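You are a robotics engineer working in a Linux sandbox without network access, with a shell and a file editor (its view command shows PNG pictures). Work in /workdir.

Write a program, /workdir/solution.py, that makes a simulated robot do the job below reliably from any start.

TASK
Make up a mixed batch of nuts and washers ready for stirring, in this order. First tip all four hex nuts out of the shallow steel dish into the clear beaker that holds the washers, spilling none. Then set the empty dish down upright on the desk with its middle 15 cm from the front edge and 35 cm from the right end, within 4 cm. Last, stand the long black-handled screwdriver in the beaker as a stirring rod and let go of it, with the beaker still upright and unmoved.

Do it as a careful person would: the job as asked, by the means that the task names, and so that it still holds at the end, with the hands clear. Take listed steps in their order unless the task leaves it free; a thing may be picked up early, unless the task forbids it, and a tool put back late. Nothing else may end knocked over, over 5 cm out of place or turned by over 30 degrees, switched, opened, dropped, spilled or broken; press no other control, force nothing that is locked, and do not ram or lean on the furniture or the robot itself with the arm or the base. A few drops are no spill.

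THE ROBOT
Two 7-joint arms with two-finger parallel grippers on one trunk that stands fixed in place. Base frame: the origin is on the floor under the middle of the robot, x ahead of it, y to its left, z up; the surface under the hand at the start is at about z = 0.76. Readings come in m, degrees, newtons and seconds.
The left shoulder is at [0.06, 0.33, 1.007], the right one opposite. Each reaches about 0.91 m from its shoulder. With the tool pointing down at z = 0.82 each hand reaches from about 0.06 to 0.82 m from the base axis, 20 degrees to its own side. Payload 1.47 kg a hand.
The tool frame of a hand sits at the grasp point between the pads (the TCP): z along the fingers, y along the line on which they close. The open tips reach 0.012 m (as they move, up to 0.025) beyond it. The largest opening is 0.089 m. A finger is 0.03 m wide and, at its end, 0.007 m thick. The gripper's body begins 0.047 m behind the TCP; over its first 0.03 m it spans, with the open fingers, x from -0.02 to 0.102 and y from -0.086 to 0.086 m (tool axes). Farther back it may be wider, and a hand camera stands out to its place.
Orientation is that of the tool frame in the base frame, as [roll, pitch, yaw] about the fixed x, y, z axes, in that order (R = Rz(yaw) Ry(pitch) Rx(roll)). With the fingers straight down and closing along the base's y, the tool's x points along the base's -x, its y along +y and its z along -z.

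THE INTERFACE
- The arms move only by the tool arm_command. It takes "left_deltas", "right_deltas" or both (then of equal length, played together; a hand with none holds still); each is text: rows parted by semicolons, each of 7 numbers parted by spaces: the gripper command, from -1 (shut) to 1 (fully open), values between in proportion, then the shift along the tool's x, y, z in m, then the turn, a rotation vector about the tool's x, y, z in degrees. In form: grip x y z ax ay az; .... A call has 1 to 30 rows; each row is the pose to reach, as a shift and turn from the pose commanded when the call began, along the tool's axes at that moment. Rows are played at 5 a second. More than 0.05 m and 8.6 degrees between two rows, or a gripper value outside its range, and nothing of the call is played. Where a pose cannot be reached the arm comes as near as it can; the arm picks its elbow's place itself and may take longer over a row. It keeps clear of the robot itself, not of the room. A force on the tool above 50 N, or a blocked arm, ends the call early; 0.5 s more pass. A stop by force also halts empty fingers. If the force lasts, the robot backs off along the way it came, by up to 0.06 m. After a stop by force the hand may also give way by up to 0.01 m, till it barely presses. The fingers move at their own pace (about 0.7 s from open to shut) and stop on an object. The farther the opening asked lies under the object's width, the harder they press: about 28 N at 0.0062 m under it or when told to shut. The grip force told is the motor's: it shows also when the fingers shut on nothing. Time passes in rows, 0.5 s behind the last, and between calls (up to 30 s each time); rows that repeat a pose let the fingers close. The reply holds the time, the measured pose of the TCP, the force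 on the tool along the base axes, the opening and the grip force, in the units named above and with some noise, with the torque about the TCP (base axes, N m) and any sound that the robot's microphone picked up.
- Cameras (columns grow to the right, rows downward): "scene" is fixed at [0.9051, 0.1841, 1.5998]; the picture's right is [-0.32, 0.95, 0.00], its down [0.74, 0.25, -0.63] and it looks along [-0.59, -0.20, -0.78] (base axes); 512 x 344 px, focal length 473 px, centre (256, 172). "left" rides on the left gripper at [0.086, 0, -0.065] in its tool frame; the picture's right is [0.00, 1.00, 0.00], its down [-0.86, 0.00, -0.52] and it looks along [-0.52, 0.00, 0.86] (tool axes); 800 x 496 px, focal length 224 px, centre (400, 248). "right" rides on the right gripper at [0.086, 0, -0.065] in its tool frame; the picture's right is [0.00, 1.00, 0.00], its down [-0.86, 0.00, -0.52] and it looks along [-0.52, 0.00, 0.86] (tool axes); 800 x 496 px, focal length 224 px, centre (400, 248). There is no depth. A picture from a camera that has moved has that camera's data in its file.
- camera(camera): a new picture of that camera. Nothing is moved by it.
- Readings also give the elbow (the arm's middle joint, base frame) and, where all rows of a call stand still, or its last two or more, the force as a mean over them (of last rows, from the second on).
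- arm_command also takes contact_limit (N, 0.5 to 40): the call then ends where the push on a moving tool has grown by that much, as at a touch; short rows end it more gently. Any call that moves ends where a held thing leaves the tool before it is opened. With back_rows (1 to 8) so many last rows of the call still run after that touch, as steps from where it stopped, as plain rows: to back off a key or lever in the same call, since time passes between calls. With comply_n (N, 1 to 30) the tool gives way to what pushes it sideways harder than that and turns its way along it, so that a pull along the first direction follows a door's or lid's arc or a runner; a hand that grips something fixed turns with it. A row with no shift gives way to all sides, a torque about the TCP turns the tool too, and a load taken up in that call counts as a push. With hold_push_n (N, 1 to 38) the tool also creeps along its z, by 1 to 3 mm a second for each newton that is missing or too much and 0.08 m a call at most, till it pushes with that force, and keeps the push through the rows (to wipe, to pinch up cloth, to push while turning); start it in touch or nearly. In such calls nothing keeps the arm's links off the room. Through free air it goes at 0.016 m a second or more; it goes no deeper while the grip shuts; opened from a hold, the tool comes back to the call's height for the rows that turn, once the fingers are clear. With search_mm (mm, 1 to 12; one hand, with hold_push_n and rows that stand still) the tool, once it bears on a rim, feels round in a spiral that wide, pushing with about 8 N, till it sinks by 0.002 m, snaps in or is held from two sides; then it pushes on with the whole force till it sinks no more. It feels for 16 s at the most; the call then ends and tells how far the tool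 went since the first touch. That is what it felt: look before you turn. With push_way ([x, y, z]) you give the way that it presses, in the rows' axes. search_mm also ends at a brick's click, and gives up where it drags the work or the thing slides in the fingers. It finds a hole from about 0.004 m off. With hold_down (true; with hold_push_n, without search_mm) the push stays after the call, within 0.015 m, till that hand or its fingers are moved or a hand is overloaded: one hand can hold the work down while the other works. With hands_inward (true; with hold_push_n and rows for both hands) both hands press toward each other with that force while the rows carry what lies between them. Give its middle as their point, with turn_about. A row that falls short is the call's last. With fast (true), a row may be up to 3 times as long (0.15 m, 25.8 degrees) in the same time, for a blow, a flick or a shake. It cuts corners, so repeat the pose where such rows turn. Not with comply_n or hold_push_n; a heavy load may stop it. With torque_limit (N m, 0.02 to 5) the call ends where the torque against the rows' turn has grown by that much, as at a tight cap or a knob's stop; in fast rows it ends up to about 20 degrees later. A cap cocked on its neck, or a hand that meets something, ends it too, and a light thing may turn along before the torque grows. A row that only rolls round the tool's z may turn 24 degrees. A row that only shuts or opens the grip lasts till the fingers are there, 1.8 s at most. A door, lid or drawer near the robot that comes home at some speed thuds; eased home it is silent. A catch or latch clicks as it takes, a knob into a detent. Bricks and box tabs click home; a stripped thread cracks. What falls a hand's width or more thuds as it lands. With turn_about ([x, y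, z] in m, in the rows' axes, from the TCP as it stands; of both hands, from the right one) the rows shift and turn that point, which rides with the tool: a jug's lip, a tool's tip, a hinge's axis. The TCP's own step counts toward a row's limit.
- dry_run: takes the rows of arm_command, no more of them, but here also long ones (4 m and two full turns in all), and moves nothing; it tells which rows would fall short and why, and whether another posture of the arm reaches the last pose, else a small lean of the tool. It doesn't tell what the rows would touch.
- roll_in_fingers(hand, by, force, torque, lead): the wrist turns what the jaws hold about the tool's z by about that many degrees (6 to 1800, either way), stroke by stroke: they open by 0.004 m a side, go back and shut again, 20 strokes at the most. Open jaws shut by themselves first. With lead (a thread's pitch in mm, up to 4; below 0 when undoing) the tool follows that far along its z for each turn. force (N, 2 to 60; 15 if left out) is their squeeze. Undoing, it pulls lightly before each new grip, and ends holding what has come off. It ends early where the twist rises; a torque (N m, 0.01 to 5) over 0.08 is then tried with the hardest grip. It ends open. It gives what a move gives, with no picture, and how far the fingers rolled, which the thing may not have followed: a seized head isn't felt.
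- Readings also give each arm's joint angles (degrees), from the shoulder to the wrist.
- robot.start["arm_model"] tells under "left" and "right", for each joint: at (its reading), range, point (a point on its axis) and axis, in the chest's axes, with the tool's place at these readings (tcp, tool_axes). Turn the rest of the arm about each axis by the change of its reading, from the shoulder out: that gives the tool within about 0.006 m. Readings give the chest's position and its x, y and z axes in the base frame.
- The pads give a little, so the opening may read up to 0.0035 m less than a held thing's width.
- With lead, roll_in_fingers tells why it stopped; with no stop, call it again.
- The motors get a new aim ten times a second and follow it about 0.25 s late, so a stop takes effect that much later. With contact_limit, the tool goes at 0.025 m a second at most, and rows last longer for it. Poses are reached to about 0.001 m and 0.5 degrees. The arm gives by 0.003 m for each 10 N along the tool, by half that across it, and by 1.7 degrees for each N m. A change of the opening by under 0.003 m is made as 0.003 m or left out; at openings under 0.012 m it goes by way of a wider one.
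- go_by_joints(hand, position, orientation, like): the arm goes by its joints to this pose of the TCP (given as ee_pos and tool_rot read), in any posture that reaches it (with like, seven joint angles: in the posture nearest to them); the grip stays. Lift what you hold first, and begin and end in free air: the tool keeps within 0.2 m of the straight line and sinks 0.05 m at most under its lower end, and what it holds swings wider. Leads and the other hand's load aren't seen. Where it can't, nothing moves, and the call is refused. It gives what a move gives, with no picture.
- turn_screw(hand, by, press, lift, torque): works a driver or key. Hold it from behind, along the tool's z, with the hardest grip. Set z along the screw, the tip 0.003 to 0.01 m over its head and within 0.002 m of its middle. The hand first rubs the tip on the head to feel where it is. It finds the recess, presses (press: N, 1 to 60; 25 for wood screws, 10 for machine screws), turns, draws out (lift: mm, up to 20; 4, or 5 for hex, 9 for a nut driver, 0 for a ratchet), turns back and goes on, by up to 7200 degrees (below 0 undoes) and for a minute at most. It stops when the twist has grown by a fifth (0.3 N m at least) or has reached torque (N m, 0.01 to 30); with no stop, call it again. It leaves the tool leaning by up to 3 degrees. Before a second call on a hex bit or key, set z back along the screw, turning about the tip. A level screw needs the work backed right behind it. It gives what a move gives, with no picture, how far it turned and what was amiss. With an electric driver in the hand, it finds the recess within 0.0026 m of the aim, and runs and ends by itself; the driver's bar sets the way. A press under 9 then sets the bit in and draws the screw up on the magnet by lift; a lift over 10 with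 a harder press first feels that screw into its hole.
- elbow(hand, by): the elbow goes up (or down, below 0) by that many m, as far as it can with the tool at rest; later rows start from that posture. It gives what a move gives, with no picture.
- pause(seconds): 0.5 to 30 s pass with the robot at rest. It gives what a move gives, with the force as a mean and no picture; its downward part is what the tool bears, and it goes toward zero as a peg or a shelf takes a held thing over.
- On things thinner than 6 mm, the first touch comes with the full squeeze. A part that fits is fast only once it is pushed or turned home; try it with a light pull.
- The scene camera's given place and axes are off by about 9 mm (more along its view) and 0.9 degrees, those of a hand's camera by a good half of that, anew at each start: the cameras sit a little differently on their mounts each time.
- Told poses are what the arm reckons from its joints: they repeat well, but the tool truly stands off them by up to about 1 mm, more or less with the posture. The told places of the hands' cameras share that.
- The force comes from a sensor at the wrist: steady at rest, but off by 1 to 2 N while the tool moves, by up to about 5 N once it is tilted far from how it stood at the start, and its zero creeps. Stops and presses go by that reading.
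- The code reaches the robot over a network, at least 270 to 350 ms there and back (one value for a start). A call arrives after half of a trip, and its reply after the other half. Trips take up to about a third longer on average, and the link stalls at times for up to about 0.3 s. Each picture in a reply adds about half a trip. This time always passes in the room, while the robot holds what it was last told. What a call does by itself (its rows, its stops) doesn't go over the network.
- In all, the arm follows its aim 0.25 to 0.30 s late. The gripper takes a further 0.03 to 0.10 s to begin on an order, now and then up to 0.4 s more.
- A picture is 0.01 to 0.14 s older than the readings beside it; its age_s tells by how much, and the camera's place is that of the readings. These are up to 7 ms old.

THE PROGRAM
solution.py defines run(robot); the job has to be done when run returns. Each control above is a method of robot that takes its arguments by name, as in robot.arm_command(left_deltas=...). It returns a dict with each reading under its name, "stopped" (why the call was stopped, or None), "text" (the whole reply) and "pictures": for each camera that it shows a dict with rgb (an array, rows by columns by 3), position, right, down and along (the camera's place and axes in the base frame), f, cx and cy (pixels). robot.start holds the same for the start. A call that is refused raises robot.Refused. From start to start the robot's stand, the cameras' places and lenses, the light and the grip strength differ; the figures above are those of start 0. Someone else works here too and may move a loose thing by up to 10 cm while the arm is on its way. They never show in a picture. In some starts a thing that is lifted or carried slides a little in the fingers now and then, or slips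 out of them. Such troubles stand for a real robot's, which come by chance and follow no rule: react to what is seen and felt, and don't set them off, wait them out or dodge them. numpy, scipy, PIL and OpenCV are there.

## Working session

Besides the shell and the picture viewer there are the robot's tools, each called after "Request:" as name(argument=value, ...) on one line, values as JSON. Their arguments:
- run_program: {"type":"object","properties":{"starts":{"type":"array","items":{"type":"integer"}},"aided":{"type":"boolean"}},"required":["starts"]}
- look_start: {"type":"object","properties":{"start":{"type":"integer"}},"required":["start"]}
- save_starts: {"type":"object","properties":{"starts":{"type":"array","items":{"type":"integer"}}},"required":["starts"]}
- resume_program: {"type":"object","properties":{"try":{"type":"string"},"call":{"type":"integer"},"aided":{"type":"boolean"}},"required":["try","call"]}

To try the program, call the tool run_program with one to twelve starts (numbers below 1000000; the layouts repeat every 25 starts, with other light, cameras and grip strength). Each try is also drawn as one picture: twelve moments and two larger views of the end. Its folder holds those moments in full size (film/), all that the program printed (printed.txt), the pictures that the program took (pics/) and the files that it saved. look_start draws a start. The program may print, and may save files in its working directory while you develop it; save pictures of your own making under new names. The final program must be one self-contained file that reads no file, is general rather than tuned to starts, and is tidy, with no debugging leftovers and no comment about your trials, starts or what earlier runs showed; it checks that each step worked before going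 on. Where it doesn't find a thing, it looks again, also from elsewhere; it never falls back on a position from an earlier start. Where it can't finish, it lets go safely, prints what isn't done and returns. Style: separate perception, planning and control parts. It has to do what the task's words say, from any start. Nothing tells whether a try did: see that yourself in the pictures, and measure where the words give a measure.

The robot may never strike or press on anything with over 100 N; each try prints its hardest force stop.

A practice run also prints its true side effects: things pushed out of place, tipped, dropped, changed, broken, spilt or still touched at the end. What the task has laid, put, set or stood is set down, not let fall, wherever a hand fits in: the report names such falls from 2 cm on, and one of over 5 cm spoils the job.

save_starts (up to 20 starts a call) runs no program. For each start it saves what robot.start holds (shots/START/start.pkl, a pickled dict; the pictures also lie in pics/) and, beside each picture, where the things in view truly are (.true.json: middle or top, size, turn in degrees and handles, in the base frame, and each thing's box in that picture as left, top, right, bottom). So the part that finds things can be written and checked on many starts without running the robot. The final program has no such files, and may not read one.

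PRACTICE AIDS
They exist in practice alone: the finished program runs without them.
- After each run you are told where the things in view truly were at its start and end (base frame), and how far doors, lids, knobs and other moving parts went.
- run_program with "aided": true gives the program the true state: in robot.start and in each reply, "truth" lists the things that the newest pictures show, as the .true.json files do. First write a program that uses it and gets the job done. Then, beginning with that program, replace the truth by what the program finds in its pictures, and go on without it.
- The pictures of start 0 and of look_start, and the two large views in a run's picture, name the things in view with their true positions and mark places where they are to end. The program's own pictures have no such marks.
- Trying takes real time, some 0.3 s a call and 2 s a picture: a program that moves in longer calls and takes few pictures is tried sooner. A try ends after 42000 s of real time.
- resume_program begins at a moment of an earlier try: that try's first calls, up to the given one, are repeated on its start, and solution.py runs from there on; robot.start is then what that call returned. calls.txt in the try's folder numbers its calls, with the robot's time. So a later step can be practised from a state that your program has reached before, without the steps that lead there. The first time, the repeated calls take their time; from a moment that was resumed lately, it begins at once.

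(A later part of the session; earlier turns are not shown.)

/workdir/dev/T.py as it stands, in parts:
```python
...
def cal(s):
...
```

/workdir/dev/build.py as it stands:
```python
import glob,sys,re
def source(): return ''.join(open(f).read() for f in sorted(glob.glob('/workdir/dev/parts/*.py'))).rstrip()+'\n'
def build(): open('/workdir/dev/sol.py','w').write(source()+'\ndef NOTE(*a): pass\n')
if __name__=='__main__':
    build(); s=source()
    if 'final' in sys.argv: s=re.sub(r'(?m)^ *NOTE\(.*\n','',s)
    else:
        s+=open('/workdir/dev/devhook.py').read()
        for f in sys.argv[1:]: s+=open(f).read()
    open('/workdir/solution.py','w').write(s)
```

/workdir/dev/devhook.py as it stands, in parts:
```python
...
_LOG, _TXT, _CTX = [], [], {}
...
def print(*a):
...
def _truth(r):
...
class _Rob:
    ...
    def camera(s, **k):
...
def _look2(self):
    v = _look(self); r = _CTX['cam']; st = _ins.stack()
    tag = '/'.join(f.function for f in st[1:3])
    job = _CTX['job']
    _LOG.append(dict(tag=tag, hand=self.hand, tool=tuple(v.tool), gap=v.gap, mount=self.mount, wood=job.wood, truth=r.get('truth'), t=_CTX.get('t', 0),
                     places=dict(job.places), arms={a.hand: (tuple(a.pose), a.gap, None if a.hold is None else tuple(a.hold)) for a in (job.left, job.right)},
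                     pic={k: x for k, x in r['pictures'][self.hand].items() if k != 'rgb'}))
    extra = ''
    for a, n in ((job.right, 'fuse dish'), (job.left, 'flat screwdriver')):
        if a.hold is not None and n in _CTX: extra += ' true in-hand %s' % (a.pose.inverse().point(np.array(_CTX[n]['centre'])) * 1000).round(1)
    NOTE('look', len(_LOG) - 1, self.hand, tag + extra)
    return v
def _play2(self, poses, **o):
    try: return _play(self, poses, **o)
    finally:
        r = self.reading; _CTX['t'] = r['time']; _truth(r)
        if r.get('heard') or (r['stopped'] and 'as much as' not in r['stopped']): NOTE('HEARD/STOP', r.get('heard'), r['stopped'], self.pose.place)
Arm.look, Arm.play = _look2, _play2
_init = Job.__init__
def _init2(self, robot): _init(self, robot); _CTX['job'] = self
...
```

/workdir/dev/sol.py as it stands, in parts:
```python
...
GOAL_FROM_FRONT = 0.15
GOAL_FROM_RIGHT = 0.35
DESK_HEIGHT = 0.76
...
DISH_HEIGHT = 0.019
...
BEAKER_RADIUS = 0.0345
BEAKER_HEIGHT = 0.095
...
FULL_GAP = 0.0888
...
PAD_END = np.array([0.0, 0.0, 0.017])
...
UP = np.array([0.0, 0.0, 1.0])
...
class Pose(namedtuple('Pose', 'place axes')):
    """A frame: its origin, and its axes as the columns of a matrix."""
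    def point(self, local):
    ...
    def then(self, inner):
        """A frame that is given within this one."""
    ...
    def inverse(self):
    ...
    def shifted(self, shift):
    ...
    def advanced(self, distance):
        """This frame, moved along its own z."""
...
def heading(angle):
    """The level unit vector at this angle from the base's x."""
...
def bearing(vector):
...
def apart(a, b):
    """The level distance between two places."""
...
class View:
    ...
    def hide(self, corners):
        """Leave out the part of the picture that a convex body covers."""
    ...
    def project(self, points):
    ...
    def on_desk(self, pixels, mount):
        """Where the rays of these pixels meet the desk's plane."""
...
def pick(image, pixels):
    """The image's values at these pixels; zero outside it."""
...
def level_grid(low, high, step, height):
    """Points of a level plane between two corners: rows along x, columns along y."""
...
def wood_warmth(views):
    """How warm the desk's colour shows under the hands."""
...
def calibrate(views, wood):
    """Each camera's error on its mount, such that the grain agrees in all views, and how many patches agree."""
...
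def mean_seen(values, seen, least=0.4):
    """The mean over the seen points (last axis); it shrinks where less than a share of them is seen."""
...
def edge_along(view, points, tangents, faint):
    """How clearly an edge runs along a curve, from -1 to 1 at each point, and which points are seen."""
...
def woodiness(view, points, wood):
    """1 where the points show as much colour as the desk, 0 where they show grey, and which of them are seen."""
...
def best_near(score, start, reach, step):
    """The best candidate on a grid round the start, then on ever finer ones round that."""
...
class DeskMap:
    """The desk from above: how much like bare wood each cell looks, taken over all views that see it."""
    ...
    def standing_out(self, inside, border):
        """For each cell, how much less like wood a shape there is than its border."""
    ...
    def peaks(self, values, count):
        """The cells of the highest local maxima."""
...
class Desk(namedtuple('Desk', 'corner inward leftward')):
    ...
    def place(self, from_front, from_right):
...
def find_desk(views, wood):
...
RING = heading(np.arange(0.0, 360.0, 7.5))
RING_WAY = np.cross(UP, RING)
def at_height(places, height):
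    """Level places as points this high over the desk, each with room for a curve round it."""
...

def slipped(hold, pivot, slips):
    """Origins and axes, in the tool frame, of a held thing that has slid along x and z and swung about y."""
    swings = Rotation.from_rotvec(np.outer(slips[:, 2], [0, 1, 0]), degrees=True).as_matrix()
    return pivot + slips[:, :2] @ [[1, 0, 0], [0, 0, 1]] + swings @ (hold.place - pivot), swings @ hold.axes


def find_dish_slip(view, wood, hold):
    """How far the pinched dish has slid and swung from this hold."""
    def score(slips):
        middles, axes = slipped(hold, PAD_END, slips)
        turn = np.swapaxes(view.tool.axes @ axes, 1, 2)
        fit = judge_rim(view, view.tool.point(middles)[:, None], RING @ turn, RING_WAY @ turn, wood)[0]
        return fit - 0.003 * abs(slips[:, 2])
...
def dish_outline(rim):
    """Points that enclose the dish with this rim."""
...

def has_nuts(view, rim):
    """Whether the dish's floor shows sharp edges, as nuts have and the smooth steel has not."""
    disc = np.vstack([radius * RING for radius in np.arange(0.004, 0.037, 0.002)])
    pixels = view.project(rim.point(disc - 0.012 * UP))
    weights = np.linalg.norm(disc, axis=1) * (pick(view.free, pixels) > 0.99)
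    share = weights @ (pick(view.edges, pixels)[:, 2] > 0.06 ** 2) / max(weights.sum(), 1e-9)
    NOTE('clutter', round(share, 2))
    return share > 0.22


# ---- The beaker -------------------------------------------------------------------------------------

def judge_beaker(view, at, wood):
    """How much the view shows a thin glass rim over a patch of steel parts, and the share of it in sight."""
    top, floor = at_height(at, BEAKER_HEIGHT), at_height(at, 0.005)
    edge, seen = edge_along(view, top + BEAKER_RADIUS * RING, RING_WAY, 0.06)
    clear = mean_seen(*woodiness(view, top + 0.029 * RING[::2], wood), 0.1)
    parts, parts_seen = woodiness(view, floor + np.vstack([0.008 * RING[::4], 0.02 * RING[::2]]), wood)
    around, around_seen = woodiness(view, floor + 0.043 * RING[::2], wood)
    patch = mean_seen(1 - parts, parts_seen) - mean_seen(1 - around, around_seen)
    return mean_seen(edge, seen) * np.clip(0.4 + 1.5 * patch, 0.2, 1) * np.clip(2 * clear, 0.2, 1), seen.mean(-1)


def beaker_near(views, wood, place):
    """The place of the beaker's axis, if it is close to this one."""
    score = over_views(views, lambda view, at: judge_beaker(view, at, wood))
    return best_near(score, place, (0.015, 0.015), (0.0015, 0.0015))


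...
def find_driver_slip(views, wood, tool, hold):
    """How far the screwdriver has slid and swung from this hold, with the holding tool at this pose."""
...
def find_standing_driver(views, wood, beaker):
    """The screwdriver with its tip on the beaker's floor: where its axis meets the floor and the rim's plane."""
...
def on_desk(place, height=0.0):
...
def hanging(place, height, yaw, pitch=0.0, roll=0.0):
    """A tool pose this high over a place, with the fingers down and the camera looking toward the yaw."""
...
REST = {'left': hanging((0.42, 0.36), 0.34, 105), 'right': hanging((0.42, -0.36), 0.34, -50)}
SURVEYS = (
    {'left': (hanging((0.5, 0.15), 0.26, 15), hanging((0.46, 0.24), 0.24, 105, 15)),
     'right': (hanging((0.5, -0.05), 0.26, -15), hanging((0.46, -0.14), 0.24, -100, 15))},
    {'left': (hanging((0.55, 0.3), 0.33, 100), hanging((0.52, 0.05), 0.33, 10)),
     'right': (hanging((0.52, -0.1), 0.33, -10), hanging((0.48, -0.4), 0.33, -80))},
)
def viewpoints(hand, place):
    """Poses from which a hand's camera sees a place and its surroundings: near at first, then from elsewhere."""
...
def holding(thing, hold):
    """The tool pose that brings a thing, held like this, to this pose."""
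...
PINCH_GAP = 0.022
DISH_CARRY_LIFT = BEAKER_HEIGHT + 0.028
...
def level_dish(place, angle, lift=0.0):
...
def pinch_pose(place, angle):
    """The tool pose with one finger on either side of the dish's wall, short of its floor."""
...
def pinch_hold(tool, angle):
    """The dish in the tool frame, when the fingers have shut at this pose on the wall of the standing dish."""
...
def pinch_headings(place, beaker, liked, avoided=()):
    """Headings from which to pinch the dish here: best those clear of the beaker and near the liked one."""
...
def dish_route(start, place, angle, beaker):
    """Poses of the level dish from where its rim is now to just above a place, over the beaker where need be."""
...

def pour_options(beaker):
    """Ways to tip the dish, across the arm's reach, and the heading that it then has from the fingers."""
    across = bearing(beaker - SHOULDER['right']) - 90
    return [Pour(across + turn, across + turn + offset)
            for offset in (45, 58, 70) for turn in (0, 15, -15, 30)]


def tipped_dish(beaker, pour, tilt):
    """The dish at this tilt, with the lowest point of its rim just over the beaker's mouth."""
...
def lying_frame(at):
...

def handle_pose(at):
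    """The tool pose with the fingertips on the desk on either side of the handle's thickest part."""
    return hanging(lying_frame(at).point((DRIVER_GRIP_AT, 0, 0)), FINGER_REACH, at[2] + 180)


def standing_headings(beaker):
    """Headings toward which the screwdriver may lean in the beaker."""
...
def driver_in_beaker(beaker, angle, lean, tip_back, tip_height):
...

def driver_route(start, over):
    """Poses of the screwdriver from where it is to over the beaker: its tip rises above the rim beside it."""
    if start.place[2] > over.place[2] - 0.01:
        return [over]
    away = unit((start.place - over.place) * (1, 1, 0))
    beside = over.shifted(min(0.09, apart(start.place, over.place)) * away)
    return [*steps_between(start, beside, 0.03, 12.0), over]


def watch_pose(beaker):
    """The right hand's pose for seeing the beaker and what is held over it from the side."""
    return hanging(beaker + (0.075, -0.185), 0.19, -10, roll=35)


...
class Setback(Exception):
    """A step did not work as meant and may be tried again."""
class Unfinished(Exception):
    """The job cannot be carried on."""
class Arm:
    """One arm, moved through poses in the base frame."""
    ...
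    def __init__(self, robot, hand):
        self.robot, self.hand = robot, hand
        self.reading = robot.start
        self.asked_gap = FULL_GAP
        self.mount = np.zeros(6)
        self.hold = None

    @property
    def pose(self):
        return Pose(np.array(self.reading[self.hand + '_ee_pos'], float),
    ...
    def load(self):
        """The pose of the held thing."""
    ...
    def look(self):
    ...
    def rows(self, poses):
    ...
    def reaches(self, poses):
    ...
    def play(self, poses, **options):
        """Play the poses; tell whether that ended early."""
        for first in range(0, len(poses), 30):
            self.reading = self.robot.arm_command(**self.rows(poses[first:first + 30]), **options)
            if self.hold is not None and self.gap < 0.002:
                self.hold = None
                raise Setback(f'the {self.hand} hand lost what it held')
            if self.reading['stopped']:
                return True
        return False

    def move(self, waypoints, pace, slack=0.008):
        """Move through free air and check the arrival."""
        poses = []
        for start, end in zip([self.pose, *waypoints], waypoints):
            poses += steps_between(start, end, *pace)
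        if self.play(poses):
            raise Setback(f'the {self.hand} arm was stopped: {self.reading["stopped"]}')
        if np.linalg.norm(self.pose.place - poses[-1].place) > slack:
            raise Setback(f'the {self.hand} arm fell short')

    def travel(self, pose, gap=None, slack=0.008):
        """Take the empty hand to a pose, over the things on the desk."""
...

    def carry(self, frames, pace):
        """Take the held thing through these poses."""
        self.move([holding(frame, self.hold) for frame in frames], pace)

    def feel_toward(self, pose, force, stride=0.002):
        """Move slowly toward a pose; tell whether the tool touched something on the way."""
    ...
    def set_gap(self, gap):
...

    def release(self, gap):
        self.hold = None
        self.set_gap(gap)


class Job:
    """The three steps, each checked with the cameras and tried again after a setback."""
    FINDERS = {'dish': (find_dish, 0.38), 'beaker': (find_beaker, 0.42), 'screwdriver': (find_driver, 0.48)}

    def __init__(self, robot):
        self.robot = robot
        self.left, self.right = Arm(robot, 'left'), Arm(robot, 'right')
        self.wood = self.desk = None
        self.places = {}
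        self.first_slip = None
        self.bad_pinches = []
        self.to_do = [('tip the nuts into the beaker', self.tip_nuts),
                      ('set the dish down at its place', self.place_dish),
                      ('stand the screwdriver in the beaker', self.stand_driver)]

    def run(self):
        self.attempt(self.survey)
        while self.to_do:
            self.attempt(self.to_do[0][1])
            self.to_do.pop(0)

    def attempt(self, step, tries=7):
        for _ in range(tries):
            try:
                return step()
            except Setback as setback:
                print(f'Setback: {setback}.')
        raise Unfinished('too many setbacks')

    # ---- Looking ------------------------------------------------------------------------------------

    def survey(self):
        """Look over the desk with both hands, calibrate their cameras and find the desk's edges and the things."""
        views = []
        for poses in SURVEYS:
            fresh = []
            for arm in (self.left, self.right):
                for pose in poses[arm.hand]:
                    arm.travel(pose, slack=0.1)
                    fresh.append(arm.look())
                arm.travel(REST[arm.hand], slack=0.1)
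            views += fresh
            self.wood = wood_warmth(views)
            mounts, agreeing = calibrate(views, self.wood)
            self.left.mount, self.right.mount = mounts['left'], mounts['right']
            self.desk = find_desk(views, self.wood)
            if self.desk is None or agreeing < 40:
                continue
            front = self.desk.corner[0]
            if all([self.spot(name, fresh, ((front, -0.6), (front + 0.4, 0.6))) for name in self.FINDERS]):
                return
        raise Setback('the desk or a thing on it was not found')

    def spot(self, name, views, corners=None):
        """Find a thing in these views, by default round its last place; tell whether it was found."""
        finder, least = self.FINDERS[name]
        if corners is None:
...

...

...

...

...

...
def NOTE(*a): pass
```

```bash
cd /workdir/dev && python3 - <<'E'
s=open('parts/16_things.py').read()
a=s.index('def has_nuts'); b=s.index('# ---- The beaker')
s=s[:a]+'''def has_nuts(view, rim):
    """Whether some nut-sized patch of the dish's floor shows edges in all directions, unlike the smooth steel."""
    grid = level_grid((-0.036, -0.036), (0.0361, 0.0361), 0.001, -0.011)
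    pixels = view.project(rim.point(grid))
    open_floor = (np.hypot(grid[..., 0], grid[..., 1]) < 0.036) & (pick(cv2.blur(view.free, (17, 17)), pixels) > 0.99)
    edges = pick(view.edges, pixels)
    edges = cv2.blur(edges / (edges[..., 2:] + 0.08 ** 2) * open_floor[..., None], (15, 15),
                     borderType=cv2.BORDER_CONSTANT)
    NOTE('nutness', float((edges[..., 2] - np.hypot(edges[..., 0], edges[..., 1])).max()))
    return (edges[..., 2] - np.hypot(edges[..., 0], edges[..., 1])).max() > 0.27


def find_strays(earlier, views, wood, middle):
    """Places round this one where all views show a small grey thing that the earlier views did not."""
    def small_spots(chart):
        return chart.standing_out(lambda x, y: np.hypot(x, y) < 0.008, lambda x, y: abs(np.hypot(x, y) - 0.02) < 0.004)
    corners = (middle - 0.2, middle + 0.2, DESK_HEIGHT + 0.005)
    before = DeskMap(earlier, wood, *corners)
    now = np.min([small_spots(DeskMap([view], wood, *corners)) for view in views], 0)
    new = np.where(cv2.erode(before.wood, np.ones((5, 5))) > 0.6, now, 0)
    NOTE('strays', [((before.grid[c][:2] - middle).round(3), round(float(new[c]), 2)) for c in before.peaks(new, 3)])
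    return [before.grid[cell][:2] for cell in before.peaks(new, 4) if new[cell] > 0.3]


'''+s[b:]
a=s.index('def judge_beaker'); b=s.index('def beaker_near')
s=s[:a]+'''def judge_glass_rim(view, at):
    """How much the view shows the beaker's rim over these places, and the share of it in sight."""
    edge, seen = edge_along(view, at_height(at, BEAKER_HEIGHT) + BEAKER_RADIUS * RING, RING_WAY, 0.06)
    return mean_seen(edge, seen), seen.mean(-1)


def judge_beaker(view, at, wood):
    """The same for the whole beaker: the desk shows through the glass, and steel parts lie on its floor."""
    rim, share = judge_glass_rim(view, at)
    floor = at_height(at, 0.005)
    clear = mean_seen(*woodiness(view, at_height(at, BEAKER_HEIGHT) + 0.029 * RING[::2], wood), 0.1)
    parts, parts_seen = woodiness(view, floor + np.vstack([0.008 * RING[::4], 0.02 * RING[::2]]), wood)
    around, around_seen = woodiness(view, floor + 0.043 * RING[::2], wood)
    patch = mean_seen(1 - parts, parts_seen) - mean_seen(1 - around, around_seen)
    return rim * np.clip(0.4 + 1.5 * patch, 0.2, 1) * np.clip(2 * clear, 0.2, 1), share


def glass_rim_near(view, place):
    """The place of the beaker's axis by its rim alone, for when its floor is hidden."""
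    return best_near(lambda at: judge_glass_rim(view, at)[0], place, (0.012, 0.012), (0.0015, 0.0015))


'''+s[b:]
open('parts/16_things.py','w').write(s)

s=open('parts/20_plan.py').read()
s=s.replace("hanging(beaker + (0.075, -0.185), 0.19, -10, roll=35)","hanging(beaker + (0.055, -0.185), 0.175, -8, pitch=15, roll=35)")
s=s.replace('''def pour_options(''','''def dish_viewpoints(beaker, angle):
    """Poses of the carried dish at which the hand's camera sees the beaker's place and its surroundings."""
    return [level_dish(on_desk(beaker) + 0.06 * heading(angle) + aside * heading(angle - 90), angle, 0.2)
            for aside in (0.04, -0.04, 0.11)]


def pour_options(''')
open('parts/20_plan.py','w').write(s)

s=open('parts/30_control.py').read()
a=s.index('class Job:')
head=s[:a]
head=head.replace('''            self.reading = self.robot.arm_command(**self.rows(poses[first:first + 30]), **options)
''','''            try:
                self.reading = self.robot.arm_command(**self.rows(poses[first:first + 30]), **options)
            except self.robot.Refused as refusal:
                raise Setback(f'a move of the {self.hand} arm was refused: {refusal}') from refusal
''')
head=head.replace('''        if np.linalg.norm(self.pose.place - poses[-1].place) > slack:
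''','''        left_over = self.pose.inverse().then(poses[-1])
        if np.linalg.norm(left_over.place) + 0.1 * Rotation.from_matrix(left_over.axes).magnitude() > slack:
''')
head=head.replace('''        self.hold = None

    @property
    def pose''','''        self.hold = self.first_hold = self.first_slip = None

    @property
    def pose''')
head=head.replace('''    def release(self''','''    def take(self, hold, slip):
        """Note a fresh hold, and what the cameras measure for it as the zero of later slips."""
        self.hold, self.first_hold, self.first_slip = hold, hold, slip

    def follow(self, slip):
        """Bring the hold up to date with a measured slip; return how far the thing has slid toward the tips."""
        change = slip - self.first_slip
        self.hold = Pose(*(part[0] for part in slipped(self.first_hold, change[None])))
        return change[1]

    def release(self''')
body='''class Job:
    """The three steps, each checked with the cameras and tried again after a setback."""
    FINDERS = {'dish': (find_dish, 0.38), 'beaker': (find_beaker, 0.42), 'screwdriver': (find_driver, 0.48)}

    def __init__(self, robot):
        self.robot = robot
        self.left, self.right = Arm(robot, 'left'), Arm(robot, 'right')
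        self.wood = self.desk = self.first_views = None
        self.places = {}
        self.bad_pinches = []
        self.tipped = False
        self.not_done = ['tip the nuts into the beaker', 'set the dish down at its place',
                         'stand the screwdriver in the beaker']
        self.faults = set()

    def run(self):
        self.attempt(self.survey, 2)
        for step in (self.tip_nuts, self.place_dish, self.stand_driver):
            self.attempt(step, 7)
            self.not_done.pop(0)

    def attempt(self, step, tries):
        for _ in range(tries):
            try:
                return step()
            except Setback as setback:
                print(f'Setback: {setback}.')
                self.clear_hands()
        raise Unfinished('too many setbacks')

    def clear_hands(self):
        """Put down what the hands hold where it was taken from, and take them out of the way."""
        for arm, put_down in ((self.left, self.lay_driver_down),
                              (self.right, lambda: self.set_dish_down(self.places['dish']))):
            for _ in range(3):
                try:
                    if arm.hold is not None:
                        put_down()
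                    arm.travel(REST[arm.hand], FULL_GAP, slack=0.1)
                    break
                except Setback as setback:
                    print(f'Setback: {setback}.')

    # ---- Looking ------------------------------------------------------------------------------------

    def survey(self):
        """Look over the desk with both hands, calibrate their cameras and find the desk's edges and the things."""
        views = []
        for poses in SURVEYS:
            fresh = []
            for arm in (self.left, self.right):
                for pose in poses[arm.hand]:
                    arm.travel(pose, slack=0.1)
                    fresh.append(arm.look())
                arm.travel(REST[arm.hand], slack=0.1)
            views += fresh
            self.wood = wood_warmth(views)
            mounts, agreeing = calibrate(views, self.wood)
            self.left.mount, self.right.mount = mounts['left'], mounts['right']
            self.desk = find_desk(views, self.wood)
            if self.desk is None or agreeing < 40:
                continue
            self.first_views = self.first_views or fresh
            front = self.desk.corner[0]
            if all([self.spot(name, fresh, ((front, -0.6), (front + 0.4, 0.6))) for name in self.FINDERS]):
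                return
        raise Setback('the desk or a thing on it was not found')

    def spot(self, name, views, corners=None):
        """Find a thing in these views, by default round its last place; tell whether it was found."""
        finder, least = self.FINDERS[name]
        if corners is None:
            corners = (self.places[name][:2] - 0.14, self.places[name][:2] + 0.14)
        match = finder(views, self.wood, *corners)
        NOTE('spot', name, match)
        if match.score >= least:
            self.places[name] = match.at
        return match.score >= least

    def locate(self, name, arm):
        """Find a thing anew with an empty hand, from one viewpoint after another."""
        for pose in viewpoints(arm.hand, self.places[name]):
            arm.travel(pose, FULL_GAP, slack=0.1)
            view = arm.look()
            if self.spot(name, [view]):
                return view
        self.clear_hands()
        self.survey()
        raise Setback(f'the {name} had to be sought all over the desk')

    def recheck(self, name, view, tolerance):
        """Make sure that a thing is still about where it was last seen."""
        before = self.places[name]
        if not self.spot(name, [view]):
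            raise Setback(f'the {name} is not to be seen at its place')
        if apart(self.places[name], before) > tolerance:
            raise Setback(f'the {name} has moved')

    # ---- The dish -----------------------------------------------------------------------------------

    def pick_dish(self, liked):
        """Pinch the dish's wall with the right hand and lift the dish a little."""
        arm = self.right
        for angle in pinch_headings(self.places['dish'], self.places['beaker'], liked, self.bad_pinches):
            pinch = pinch_pose(self.places['dish'], angle)
            if arm.reaches([pinch.advanced(-0.11), pinch]):
                break
        else:
            raise Unfinished('the dish is out of reach')
        arm.travel(pinch.advanced(-0.11), PINCH_GAP)
        self.recheck('dish', arm.look(), 0.015)
        arm.move([pinch_pose(self.places['dish'], angle).advanced(-0.03)], Arm.CARRY)
        self.recheck('dish', arm.look(), 0.006)
        pinch = pinch_pose(self.places['dish'], angle)
        if not arm.feel_toward(pinch, 3.0, 0.004):
            arm.set_gap(0.012)
            arm.feel_toward(pinch.advanced(0.008), 2.0, 0.001)
        deep_enough = arm.pose.place[2] < pinch.place[2] + 0.0005
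        if deep_enough:
            arm.set_gap(0.0)
        hold = pinch_hold(arm.pose, angle)
        match = find_dish_slip(arm.look(), self.wood, hold)
        NOTE('pinch', angle, arm.pose.place[2] - pinch.place[2], arm.gap, match)
        if not (deep_enough and 0.002 < arm.gap < 0.011 and match.score > 0.45):
            self.bad_pinches.append(angle)
            self.leave_dish()
            raise Setback('the fingers did not get a proper hold of the dish')
        arm.take(hold, match.at)
        arm.move([arm.pose.shifted(0.025 * UP)], Arm.GENTLE)
        self.check_dish(0.0055)

    def look_at_dish(self):
        """See how the dish sits in the fingers: the view, and how far it has slid (None if that doesn't show)."""
        view = self.right.look()
        match = find_dish_slip(view, self.wood, self.right.first_hold)
        NOTE('slip', match)
        return view, self.right.follow(match.at) if match.score > 0.4 else None

    def check_dish(self, allowed):
        view, slid = self.look_at_dish()
        if slid is None or slid > allowed:
            raise Setback('the dish has slid in the fingers')
        return view

    def leave_dish(self):
        self.right.release(PINCH_GAP)
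        self.right.move([self.right.pose.advanced(-0.03)], Arm.GENTLE)
        self.right.move([self.right.pose.advanced(-0.08)], Arm.CARRY)

    def set_dish_down(self, place):
        """Carry the level dish over a place, lower it till it touches and let go."""
        arm = self.right
        angle = pinch_headings(place, self.places['beaker'], bearing(arm.load.axes[:, 0]))[0]
        arm.carry(dish_route(arm.load.place, place, angle, self.places['beaker']), Arm.CARRY)
        self.look_at_dish()
        touched = arm.feel_toward(holding(level_dish(place, angle, -0.008), arm.hold), 2.0, 0.001)
        NOTE('down', touched, arm.load.place)
        if not touched or arm.load.place[2] > DESK_HEIGHT + DISH_HEIGHT + 0.01:
            arm.move([arm.pose.shifted(0.03 * UP)], Arm.GENTLE)
            raise Setback('the dish did not come to rest on the desk')
        self.places['dish'] = np.array(place)
        self.leave_dish()

    def tilt_dish(self, pour, start, end, turn):
        tilts = np.linspace(start, end, 5)[1:]
        self.right.carry([tipped_dish(self.places['beaker'], pour, tilt) for tilt in tilts], (0.015, turn))

    def aim_dish(self):
        """Bring the dish half tilted over the beaker, and see that the beaker is there; return the way to tip."""
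        arm = self.right
        for _ in range(4):
            beaker = self.places['beaker']
            for pour in pour_options(beaker):
                if arm.reaches([holding(tipped_dish(beaker, pour, tilt), arm.hold) for tilt in range(0, 121, 15)]):
                    break
            else:
                raise Unfinished('the beaker is out of reach')
            NOTE('pour', pour)
            arm.carry([tipped_dish(beaker, pour, 0)], (0.015, 4.0))
            self.check_dish(0.011)
            self.tilt_dish(pour, 0, 55, 2.5)
            view = arm.look()
            view.hide(dish_outline(arm.load))
            match = glass_rim_near(view, beaker)
            NOTE('confirm', match)
            if match.score > 0.58 and apart(match.at, beaker) < 0.008:
                return pour
            self.tilt_dish(pour, 55, 0, 5.0)
            self.locate_beaker_past_dish(pour.grip)
        raise Setback('the dish could not be brought over the beaker')

    def locate_beaker_past_dish(self, angle):
        for frame in dish_viewpoints(self.places['beaker'], angle):
            self.right.carry([frame], Arm.CARRY, slack=0.1)
            view = self.check_dish(0.011)
            view.hide(dish_outline(self.right.load))
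            if self.spot('beaker', [view]):
                return
        raise Setback('the beaker is not to be seen')

    def tip_nuts(self):
        arm = self.right
        self.locate('beaker', arm)
        view = self.locate('dish', arm)
        if self.tipped and not has_nuts(view, level_dish(self.places['dish'], 0.0)):
            return
        self.spot('beaker', [view])
        self.pick_dish(pour_options(self.places['beaker'])[0].grip)
        arm.carry([level_dish(arm.load.place, bearing(arm.load.axes[:, 0]), DISH_CARRY_LIFT)], Arm.CARRY)
        self.check_dish(0.007)
        pour = self.aim_dish()
        self.tipped = True
        self.tilt_dish(pour, 55, 99, 1.0)
        self.tilt_dish(pour, 99, 115, 2.0)
        self.tilt_dish(pour, 115, 0, 6.5)
        if has_nuts(self.look_at_dish()[0], arm.load):
            raise Setback('there are still nuts in the dish')

    def place_dish(self):
        arm, goal = self.right, self.desk.place(GOAL_FROM_FRONT, GOAL_FROM_RIGHT)
        if arm.hold is None:
            self.spot('beaker', [self.locate('dish', arm)])
            if apart(self.places['dish'], goal) < 0.02:
                return
            self.pick_dish(0.0)
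        self.set_dish_down(goal)
        self.recheck('dish', arm.look(), 0.02)

    # ---- The screwdriver ----------------------------------------------------------------------------

    def pick_driver(self):
        """Grip the handle with the left hand, as deep as the desk allows, and lift the screwdriver a little."""
        arm = self.left
        self.locate('screwdriver', arm)
        lying = self.places['screwdriver']
        arm.travel(handle_pose(lying).shifted(0.14 * UP), 0.05)
        arm.move([handle_pose(lying).shifted(0.06 * UP)], Arm.CARRY)
        self.recheck('screwdriver', arm.look(), 0.012)
        lying = self.places['screwdriver'] = across_only(lying, self.places['screwdriver'])
        grip = handle_pose(lying)
        if not arm.feel_toward(grip.shifted(0.004 * UP), 3.0, 0.004):
            arm.set_gap(0.034)
            arm.feel_toward(grip.shifted(-0.003 * UP), 1.5, 0.001)
        deep_enough = arm.pose.place[2] < grip.place[2] + 0.005
        if deep_enough:
            arm.set_gap(0.0)
        NOTE('grip', arm.pose.place[2] - grip.place[2], arm.gap)
        if not (deep_enough and 0.019 < arm.gap < 0.031):
            self.leave_lying_driver()
            raise Setback('the fingers did not get a proper hold of the screwdriver')
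        hold = arm.pose.inverse().then(lying_frame(lying))
        arm.take(hold, find_driver_slip([arm.look(), self.right.look()], self.wood, arm.pose, hold).at)
        arm.move([arm.pose.shifted(0.025 * UP)], Arm.GENTLE)
        if self.look_at_driver()[1] > 0.0035:
            raise Setback('the screwdriver has slid in the fingers')

    def look_at_driver(self):
        """See how the screwdriver sits in the fingers: the watching hand's view, and how far it has slid."""
        views = [self.left.look(), self.right.look()]
        match = find_driver_slip(views, self.wood, self.left.pose, self.left.first_hold)
        NOTE('slip', match)
        return views[1], self.left.follow(match.at) if match.score > 0.3 else 0.0

    def leave_lying_driver(self):
        self.left.release(0.05)
        self.left.move([self.left.pose.shifted(0.05 * UP)], Arm.CARRY)

    def lay_driver_down(self):
        """Lay the held screwdriver back where it was taken from."""
        arm, lying = self.left, lying_frame(self.places['screwdriver'])
        arm.carry(driver_route_back(arm.load, lying.shifted(0.02 * UP), self.places['beaker']), Arm.CARRY)
        arm.feel_toward(holding(lying.shifted(-0.008 * UP), arm.hold), 1.5)
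        self.leave_lying_driver()

    def watch_beaker(self):
        """Put the right hand where it sees the beaker from the side, and look for spilt nuts on the way."""
        views = [self.locate('beaker', self.right)]
        beaker = self.places['beaker']
        self.right.travel(watch_pose(beaker), slack=0.1)
        views.append(self.right.look())
        if any(apart(stray, beaker) > 0.04 and apart(stray, self.places['dish']) > 0.06
               for stray in find_strays(self.first_views, views, self.wood, beaker)):
            self.faults.add('a nut seems to lie on the desk')

    def aim_driver(self):
        """Bring the screwdriver's tip over the beaker, and see that the beaker is there; return the way it leans."""
        arm = self.left
        for _ in range(4):
            beaker = self.places['beaker']
            for angle in standing_headings(beaker):
                stages = driver_stages(beaker, angle)
                if arm.reaches([holding(frame, arm.hold) for frame in stages]):
                    break
            else:
                raise Unfinished('the beaker is out of reach')
            arm.carry(driver_route(arm.load, stages[0]), Arm.CARRY)
            if not self.spot('beaker', [self.look_at_driver()[0]]):
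                break
            if apart(self.places['beaker'], beaker) < 0.008:
                self.places['beaker'] = beaker
                return angle
            self.right.travel(watch_pose(self.places['beaker']), slack=0.1)
            self.spot('beaker', [self.right.look()])
        raise Setback('the screwdriver could not be brought over the beaker')

    def stand_driver(self):
        arm = self.left
        self.watch_beaker()
        self.pick_driver()
        self.spot('beaker', [self.right.look()])
        angle = self.aim_driver()
        beaker = self.places['beaker']
        *way_in, floor = driver_stages(beaker, angle)
        arm.carry(way_in, (0.01, 3.0))
        self.look_at_driver()
        if not arm.feel_toward(holding(floor, arm.hold), 1.5):
            raise Setback("the screwdriver did not touch the beaker's floor")
        NOTE('touch', arm.load.place[2] - DESK_HEIGHT)
        arm.carry([leaning_driver(beaker, angle, arm.load.place[2] - DESK_HEIGHT)], (0.005, 1.0))
        arm.release(0.035)
        self.robot.pause(seconds=1.0)
        arm.set_gap(0.07)
        arm.move([arm.pose.advanced(-0.08)], (0.01, 3.0))
        views = [arm.look(), self.right.look()]
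        arm.move([arm.pose.shifted(0.08 * UP)], Arm.FREE, slack=0.1)
        self.check_standing(views)

    def check_standing(self, views):
        """See that the beaker is upright at its place, with the screwdriver standing in it."""
        beaker = beaker_near(views, self.wood, self.places['beaker'])
        standing = find_standing_driver(views, self.wood, beaker.at)
        NOTE('end', beaker, standing)
        if standing.score < 0.35:
            raise Setback('the screwdriver is not to be seen in the beaker')
        if beaker.score < 0.35 or apart(beaker.at, self.places['beaker']) > 0.01:
            self.faults.add('the beaker does not seem to stand where it stood')


def run(robot):
    job = Job(robot)
    try:
        job.run()
    except Unfinished as reason:
        print(f'Giving up, as there are {reason}. Not done: {"; ".join(job.not_done)}.')
    job.clear_hands()
    for fault in sorted(job.faults):
        print(f'Not as asked: {fault}.')
'''
body=body.replace("Giving up, as there are {reason}","Giving up: {reason}")
head=head.replace('''    def carry(self, frames, pace):''','''    def carry(self, frames, pace, slack=0.01):''').replace("for frame in frames], pace)","for frame in frames], pace, slack)").replace("slack=0.008","slack=0.01")
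open('parts/30_control.py','w').write(head+body)

s=open('parts/16_things.py').read()
s=s.replace("def slipped(hold, pivot, slips)","def slipped(hold, slips)").replace("return pivot + slips[:, :2] @ [[1, 0, 0], [0, 0, 1]] + swings @ (hold.place - pivot), swings","return PAD_END + slips[:, :2] @ [[1, 0, 0], [0, 0, 1]] + swings @ (hold.place - PAD_END), swings").replace("slipped(hold, PAD_END, slips)","slipped(hold, slips)")
open('parts/16_things.py','w').write(s)
s=open('parts/20_plan.py').read()
s=s.replace('''def handle_pose(''','''def across_only(far, near):
    """A lying screwdriver's place along its axis from a far view, and across it from a near one."""
    across = heading(near[2] + 90)[:2]
    return np.r_[far[:2] + across * (across @ (near[:2] - far[:2])), near[2]]


def handle_pose(''')
s=s.replace('''def driver_route(''','''def driver_stages(beaker, angle):
    """The way in: the tip over the mouth, down toward the near wall, and to where it must meet the floor."""
    return [driver_in_beaker(beaker, angle, *stage) for stage in
            ((20, 0.0, BEAKER_HEIGHT + 0.022), (20, 0.018, 0.07), (22, 0.023, 0.035), (22, 0.023, -0.01))]


def leaning_driver(beaker, angle, tip_height):
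    """The screwdriver on its tip, all but resting against the far rim."""
    return driver_in_beaker(beaker, angle, 26, 0.023, tip_height + 0.001)


def driver_route(''')
s=s.replace('''def watch_pose(''','''def driver_route_back(start, low, beaker):
    """Poses of the screwdriver from wherever it is to just above its place on the desk."""
    if apart(start.place, low.place) < 0.02:
        return [low]
    clear = start.shifted((DESK_HEIGHT + BEAKER_HEIGHT + 0.022 - start.place[2]) * UP)
    if apart(start.place, beaker) > 0.085:
        return [clear, low]
    return [clear, *driver_route(low, clear)[-2::-1], low]


def watch_pose(''')
open('parts/20_plan.py','w').write(s)

s=open('devhook.py').read()
s=s.replace('''        if r.get('heard') or''','''        n = 'fuse dish' if self.hand == 'right' else 'flat screwdriver'
        if self.hold is not None and any(t['name'] == n for t in r.get('truth') or []):
            NOTE('HOLD', self.hand, _ins.stack()[3].function, (self.pose.inverse().point(np.array(_CTX[n]['centre'])) * 1000).round(1))
        if r.get('heard') or''').replace("NOTE('look', len(_LOG) - 1, self.hand, tag + extra)","NOTE('look', len(_LOG) - 1, self.hand, tag)")
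s=s.replace('''    finally:
        _pk.dump''','''    finally:
        for c in ('left', 'right'):
            r = robot.camera(camera=c); _truth(r)
        NOTE('FINAL', {k: (_CTX[k]['centre'], _CTX[k]['tilt']) for k in ('fuse dish', 'lab beaker', 'flat screwdriver') if k in _CTX})
        _pk.dump''') if 0 else s
open('devhook.py','w').write(s)
E
python3 build.py && python3 -m pyflakes sol.py 2>/dev/null; python3 - <<'E'
import sys; sys.path.insert(0,'/workdir/dev')
from T import *
vals=[]
sol.NOTE=lambda *a: vals.append(round(a[1],2))
for s in range(9,21):
    V,w=cal(s)
    for k in ('back','low','up'):
        if k not in V: continue
        v=V[k]; hold=pinch_hold(pinch_pose(np.zeros(2),0.).advanced(.004),0.); m=find_dish_slip(v,w,hold)
        has_nuts(v,v.tool.then(Pose(*(p[0] for p in slipped(hold,m.at[None])))))
print(vals)
E
```

```text
[0.01, 0.02, 0.68, 0.02, 0.03, 0.66, 0.02, 0.02, 0.66, 0.02, 0.03, 0.72, 0.02, 0.02, 0.67, 0.02, 0.04, 0.64, 0.01, 0.03, 0.65, 0.03, 0.02, 0.65, 0.01, 0.02, 0.66, 0.02, 0.03, 0.65, 0.01, 0.02, 0.58]
```

Request:
run_program(starts=[9,21,22,23,24,12], aided=true)

```text
start 9: the program ran to its end; ended at 157 s after 82 calls; force stops 0; side effects: none; picture: runs/009_start9/film.png
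truly, at the start (base frame, m): fuse dish middle [0.59, -0.18, 0.77], turned -90.0 degrees; lab beaker middle [0.57, -0.018, 0.807], turned -90.0 degrees; nut middle [0.577, -0.167, 0.768], turned -90.0 degrees; nut middle [0.577, -0.193, 0.768], turned -90.0 degrees; nut middle [0.603, -0.167, 0.768], turned -90.0 degrees; nut middle [0.603, -0.193, 0.768], turned -90.0 degrees; desk front top [0.5, 0.2, 0.76], turned -90.0 degrees; flat screwdriver middle [0.522, 0.12, 0.769], turned -71.0 degrees
truly, at the end (base frame, m): fuse dish middle [0.517, -0.244, 0.77], turned -117.0 degrees; lab beaker middle [0.57, -0.019, 0.807], turned -90.0 degrees; nut middle [0.582, -0.02, 0.771], turned 17.0 degrees; nut middle [0.548, -0.02, 0.77], turned 67.0 degrees; nut middle [0.594, -0.014, 0.775], turned -78.0 degrees; nut middle [0.571, -0.038, 0.768], turned 175.0 degrees; desk front top [0.5, 0.2, 0.76], turned -90.0 degrees; flat screwdriver middle [0.593, -0.018, 0.858], turned -64.0 degrees; test probe middle [0.664, 0.462, 0.768], turned 108.0 degrees; shop rag middle [0.708, -0.371, 0.771], its own corners [[0.735, -0.367, 0.761], [0.803, -0.424, 0.761], [0.7, -0.417, 0.771], [0.64, -0.35, 0.761]], 52% lying open; tester switch middle [0.742, 0.269, 0.814], turned to -10.0 degrees (shut -10.0, open 10.0); test probe middle [0.69, 0.453, 0.768], turned 104.0 degrees; fuse holder cap middle [0.742, 0.228, 0.821], turned -90.0 degrees
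truly, parts that move: tester switch turns from -10 (shut) to 10 (open) degrees: -10 at the start, -10 to -10 on the way, -10 at the end; keyboard tray slides from 0 (shut) to 280 (open) mm: 0 at the start, 0 to 0 on the way, 0 at the end; monitor power key slides from 0 (shut) to 1 (open) mm: -0 at the start, -0 to -0 on the way, -0 at the end; fuel gauge needle turns from 0 (shut) to 100 (open) degrees: -0 at the start, -0 to -0 on the way, -0 at the end; soldering iron power key slides from 0 (shut) to 1 (open) mm: -0 at the start, -0 to -0 on the way, -0 at the end

start 21: the program ran to its end; ended at 190 s after 100 calls; force stops 0; side effects: none; picture: runs/009_start21/film.png
truly, at the start (base frame, m): fuse dish middle [0.59, -0.13, 0.77], turned -90.0 degrees; lab beaker middle [0.57, 0.032, 0.807], turned -90.0 degrees; nut middle [0.577, -0.117, 0.768], turned -90.0 degrees; nut middle [0.577, -0.143, 0.768], turned -90.0 degrees; nut middle [0.603, -0.117, 0.768], turned -90.0 degrees; nut middle [0.603, -0.143, 0.768], turned -90.0 degrees; desk front top [0.5, 0.25, 0.76], turned -90.0 degrees; flat screwdriver middle [0.522, 0.17, 0.769], turned -71.0 degrees
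truly, at the end (base frame, m): fuse dish middle [0.517, -0.204, 0.77], turned -126.0 degrees; lab beaker middle [0.57, 0.032, 0.807], turned -90.0 degrees; nut middle [0.566, 0.049, 0.771], turned 169.0 degrees; nut middle [0.554, 0.013, 0.775], turned 154.0 degrees; nut middle [0.57, 0.009, 0.772], turned 82.0 degrees; nut middle [0.588, 0.017, 0.772], turned -164.0 degrees; desk front top [0.5, 0.25, 0.76], turned -90.0 degrees; flat screwdriver middle [0.589, 0.035, 0.852], turned -61.0 degrees; tester switch middle [0.742, 0.319, 0.814], turned to -10.0 degrees (shut -10.0, open 10.0); fuse holder cap middle [0.742, 0.278, 0.821], turned -90.0 degrees; shop rag middle [0.708, -0.321, 0.771], its own corners [[0.735, -0.317, 0.761], [0.803, -0.374, 0.761], [0.7, -0.367, 0.771], [0.64, -0.3, 0.761]], 52% lying open; test probe middle [0.664, 0.512, 0.768], turned 108.0 degrees
truly, parts that move: tester switch turns from -10 (shut) to 10 (open) degrees: -10 at the start, -10 to -10 on the way, -10 at the end; fuel gauge needle turns from 0 (shut) to 100 (open) degrees: -0 at the start, -0 to -0 on the way, -0 at the end; soldering iron power key slides from 0 (shut) to 1 (open) mm: -0 at the start, -0 to -0 on the way, -0 at the end
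45 Setback: the right hand lost what it held.

start 22: the program ran to its end; ended at 157 s after 81 calls; force stops 0; side effects: none; picture: runs/009_start22/film.png
truly, at the start (base frame, m): fuse dish middle [0.59, -0.13, 0.77], turned -90.0 degrees; lab beaker middle [0.57, 0.032, 0.807], turned -90.0 degrees; nut middle [0.577, -0.117, 0.768], turned -90.0 degrees; nut middle [0.577, -0.143, 0.768], turned -90.0 degrees; nut middle [0.603, -0.117, 0.768], turned -90.0 degrees; nut middle [0.603, -0.143, 0.768], turned -90.0 degrees; desk front top [0.5, 0.25, 0.76], turned -90.0 degrees; flat screwdriver middle [0.522, 0.17, 0.769], turned -71.0 degrees
truly, at the end (base frame, m): fuse dish middle [0.504, -0.208, 0.77], turned -126.0 degrees; lab beaker middle [0.57, 0.031, 0.807], turned -90.0 degrees; nut middle [0.565, 0.017, 0.77], turned 144.0 degrees; nut middle [0.558, 0.047, 0.771], turned -135.0 degrees; nut middle [0.578, 0.03, 0.77], turned -85.0 degrees; nut middle [0.595, 0.023, 0.772], turned 72.0 degrees; desk front top [0.5, 0.25, 0.76], turned -90.0 degrees; flat screwdriver middle [0.589, 0.033, 0.852], turned -62.0 degrees; tester switch middle [0.742, 0.319, 0.814], turned to -10.0 degrees (shut -10.0, open 10.0); fuse holder cap middle [0.742, 0.278, 0.821], turned -90.0 degrees; shop rag middle [0.708, -0.321, 0.771], its own corners [[0.735, -0.317, 0.761], [0.803, -0.374, 0.761], [0.7, -0.367, 0.771], [0.64, -0.3, 0.761]], 52% lying open; test probe middle [0.664, 0.512, 0.768], turned 108.0 degrees
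truly, parts that move: tester switch turns from -10 (shut) to 10 (open) degrees: -10 at the start, -10 to -10 on the way, -10 at the end; fuel gauge needle turns from 0 (shut) to 100 (open) degrees: -0 at the start, -0 to -0 on the way, -0 at the end; soldering iron power key slides from 0 (shut) to 1 (open) mm: -0 at the start, -0 to -0 on the way, -0 at the end
83 Setback: the right hand lost what it held.

start 23: the program ran to its end; ended at 155 s after 82 calls; force stops 0; side effects: none; picture: runs/009_start23/film.png
truly, at the start (base frame, m): fuse dish middle [0.59, -0.13, 0.77], turned -90.0 degrees; lab beaker middle [0.57, 0.032, 0.807], turned -90.0 degrees; nut middle [0.577, -0.117, 0.768], turned -90.0 degrees; nut middle [0.577, -0.143, 0.768], turned -90.0 degrees; nut middle [0.603, -0.117, 0.768], turned -90.0 degrees; nut middle [0.603, -0.143, 0.768], turned -90.0 degrees; desk front top [0.5, 0.25, 0.76], turned -90.0 degrees; flat screwdriver middle [0.522, 0.17, 0.769], turned -71.0 degrees
truly, at the end (base frame, m): fuse dish middle [0.521, -0.198, 0.77], turned -118.0 degrees; lab beaker middle [0.57, 0.031, 0.807], turned -91.0 degrees; nut middle [0.578, 0.036, 0.771], turned -129.0 degrees; nut middle [0.549, 0.033, 0.77], turned 141.0 degrees; nut middle [0.593, 0.024, 0.772], turned -90.0 degrees; nut middle [0.579, 0.017, 0.772], turned 113.0 degrees; desk front top [0.5, 0.25, 0.76], turned -90.0 degrees; flat screwdriver middle [0.588, 0.033, 0.852], turned -62.0 degrees; tester switch middle [0.742, 0.319, 0.814], turned to -10.0 degrees (shut -10.0, open 10.0); fuse holder cap middle [0.742, 0.278, 0.821], turned -90.0 degrees; shop rag middle [0.708, -0.321, 0.771], its own corners [[0.735, -0.317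, 0.761], [0.803, -0.374, 0.761], [0.7, -0.367, 0.771], [0.64, -0.3, 0.761]], 52% lying open; test probe middle [0.664, 0.512, 0.768], turned 108.0 degrees
truly, parts that move: tester switch turns from -10 (shut) to 10 (open) degrees: -10 at the start, -10 to -10 on the way, -10 at the end; monitor power key slides from 0 (shut) to 1 (open) mm: -0 at the start, -0 to -0 on the way, -0 at the end; soldering iron power key slides from 0 (shut) to 1 (open) mm: -0 at the start, -0 to -0 on the way, -0 at the end

start 24: the program ran to its end; ended at 159 s after 82 calls; force stops 0; side effects: none; picture: runs/009_start24/film.png
truly, at the start (base frame, m): fuse dish middle [0.59, -0.13, 0.77], turned -90.0 degrees; lab beaker middle [0.57, 0.032, 0.807], turned -90.0 degrees; nut middle [0.577, -0.117, 0.768], turned -90.0 degrees; nut middle [0.577, -0.143, 0.768], turned -90.0 degrees; nut middle [0.603, -0.117, 0.768], turned -90.0 degrees; nut middle [0.603, -0.143, 0.768], turned -90.0 degrees; desk front top [0.5, 0.25, 0.76], turned -90.0 degrees; flat screwdriver middle [0.522, 0.17, 0.769], turned -71.0 degrees
truly, at the end (base frame, m): fuse dish middle [0.519, -0.207, 0.77], turned -118.0 degrees; lab beaker middle [0.57, 0.031, 0.807], turned -90.0 degrees; nut middle [0.552, 0.02, 0.771], turned -178.0 degrees; nut middle [0.585, 0.04, 0.771], turned 160.0 degrees; nut middle [0.587, 0.021, 0.772], turned 117.0 degrees; nut middle [0.577, 0.012, 0.772], turned 20.0 degrees; desk front top [0.5, 0.25, 0.76], turned -90.0 degrees; flat screwdriver middle [0.592, 0.035, 0.858], turned -62.0 degrees; tester switch middle [0.742, 0.319, 0.814], turned to -10.0 degrees (shut -10.0, open 10.0); fuse holder cap middle [0.742, 0.278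, 0.821], turned -90.0 degrees; shop rag middle [0.708, -0.321, 0.771], its own corners [[0.735, -0.317, 0.761], [0.803, -0.374, 0.761], [0.7, -0.367, 0.771], [0.64, -0.3, 0.761]], 52% lying open; test probe middle [0.664, 0.512, 0.768], turned 108.0 degrees
truly, parts that move: tester switch turns from -10 (shut) to 10 (open) degrees: -10 at the start, -10 to -10 on the way, -10 at the end; monitor power key slides from 0 (shut) to 1 (open) mm: -0 at the start, -0 to -0 on the way, -0 at the end; fuel gauge needle turns from 0 (shut) to 100 (open) degrees: -0 at the start, -0 to -0 on the way, -0 at the end; soldering iron power key slides from 0 (shut) to 1 (open) mm: -0 at the start, -0 to -0 on the way, -0 at the end

start 12: the program ran to its end; ended at 161 s after 82 calls; force stops 0; side effects: none; picture: runs/009_start12/film.png
truly, at the start (base frame, m): fuse dish middle [0.54, -0.13, 0.77], turned -90.0 degrees; lab beaker middle [0.52, 0.032, 0.807], turned -90.0 degrees; nut middle [0.527, -0.117, 0.768], turned -90.0 degrees; nut middle [0.527, -0.143, 0.768], turned -90.0 degrees; nut middle [0.553, -0.117, 0.768], turned -90.0 degrees; nut middle [0.553, -0.143, 0.768], turned -90.0 degrees; desk front top [0.45, 0.25, 0.76], turned -90.0 degrees; flat screwdriver middle [0.472, 0.17, 0.769], turned -71.0 degrees
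truly, at the end (base frame, m): fuse dish middle [0.471, -0.198, 0.77], turned -117.0 degrees; lab beaker middle [0.52, 0.031, 0.807], turned -90.0 degrees; nut middle [0.536, 0.015, 0.772], turned -134.0 degrees; nut middle [0.504, 0.044, 0.771], turned 43.0 degrees; nut middle [0.524, 0.047, 0.771], turned -52.0 degrees; nut middle [0.499, 0.026, 0.771], turned -122.0 degrees; desk front top [0.45, 0.25, 0.76], turned -90.0 degrees; flat screwdriver middle [0.54, 0.034, 0.853], turned -64.0 degrees; tester switch middle [0.692, 0.319, 0.814], turned to -10.0 degrees (shut -10.0, open 10.0); fuse holder cap middle [0.692, 0.278, 0.821], turned -90.0 degrees; shop rag middle [0.658, -0.321, 0.771], its own corners [[0.685, -0.317, 0.761], [0.753, -0.374, 0.761], [0.65, -0.367, 0.771], [0.59, -0.3, 0.761]], 52% lying open; test probe middle [0.614, 0.512, 0.768], turned 108.0 degrees; test probe middle [0.64, 0.503, 0.768], turned 104.0 degrees; fuel gauge tester middle [0.721, 0.33, 0.795], turned -90.0 degrees; marker pen middle [0.68, -0.47, 0.769], turned -10.0 degrees
truly, parts that move: tester switch turns from -10 (shut) to 10 (open) degrees: -10 at the start, -10 to -10 on the way, -10 at the end; monitor power key slides from 0 (shut) to 1 (open) mm: -0 at the start, -0 to -0 on the way, -0 at the end; fuel gauge needle turns from 0 (shut) to 100 (open) degrees: -0 at the start, -0 to -0 on the way, -0 at the end; soldering iron power key slides from 0 (shut) to 1 (open) mm: -0 at the start, -0 to -0 on the way, -0 at the end
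```

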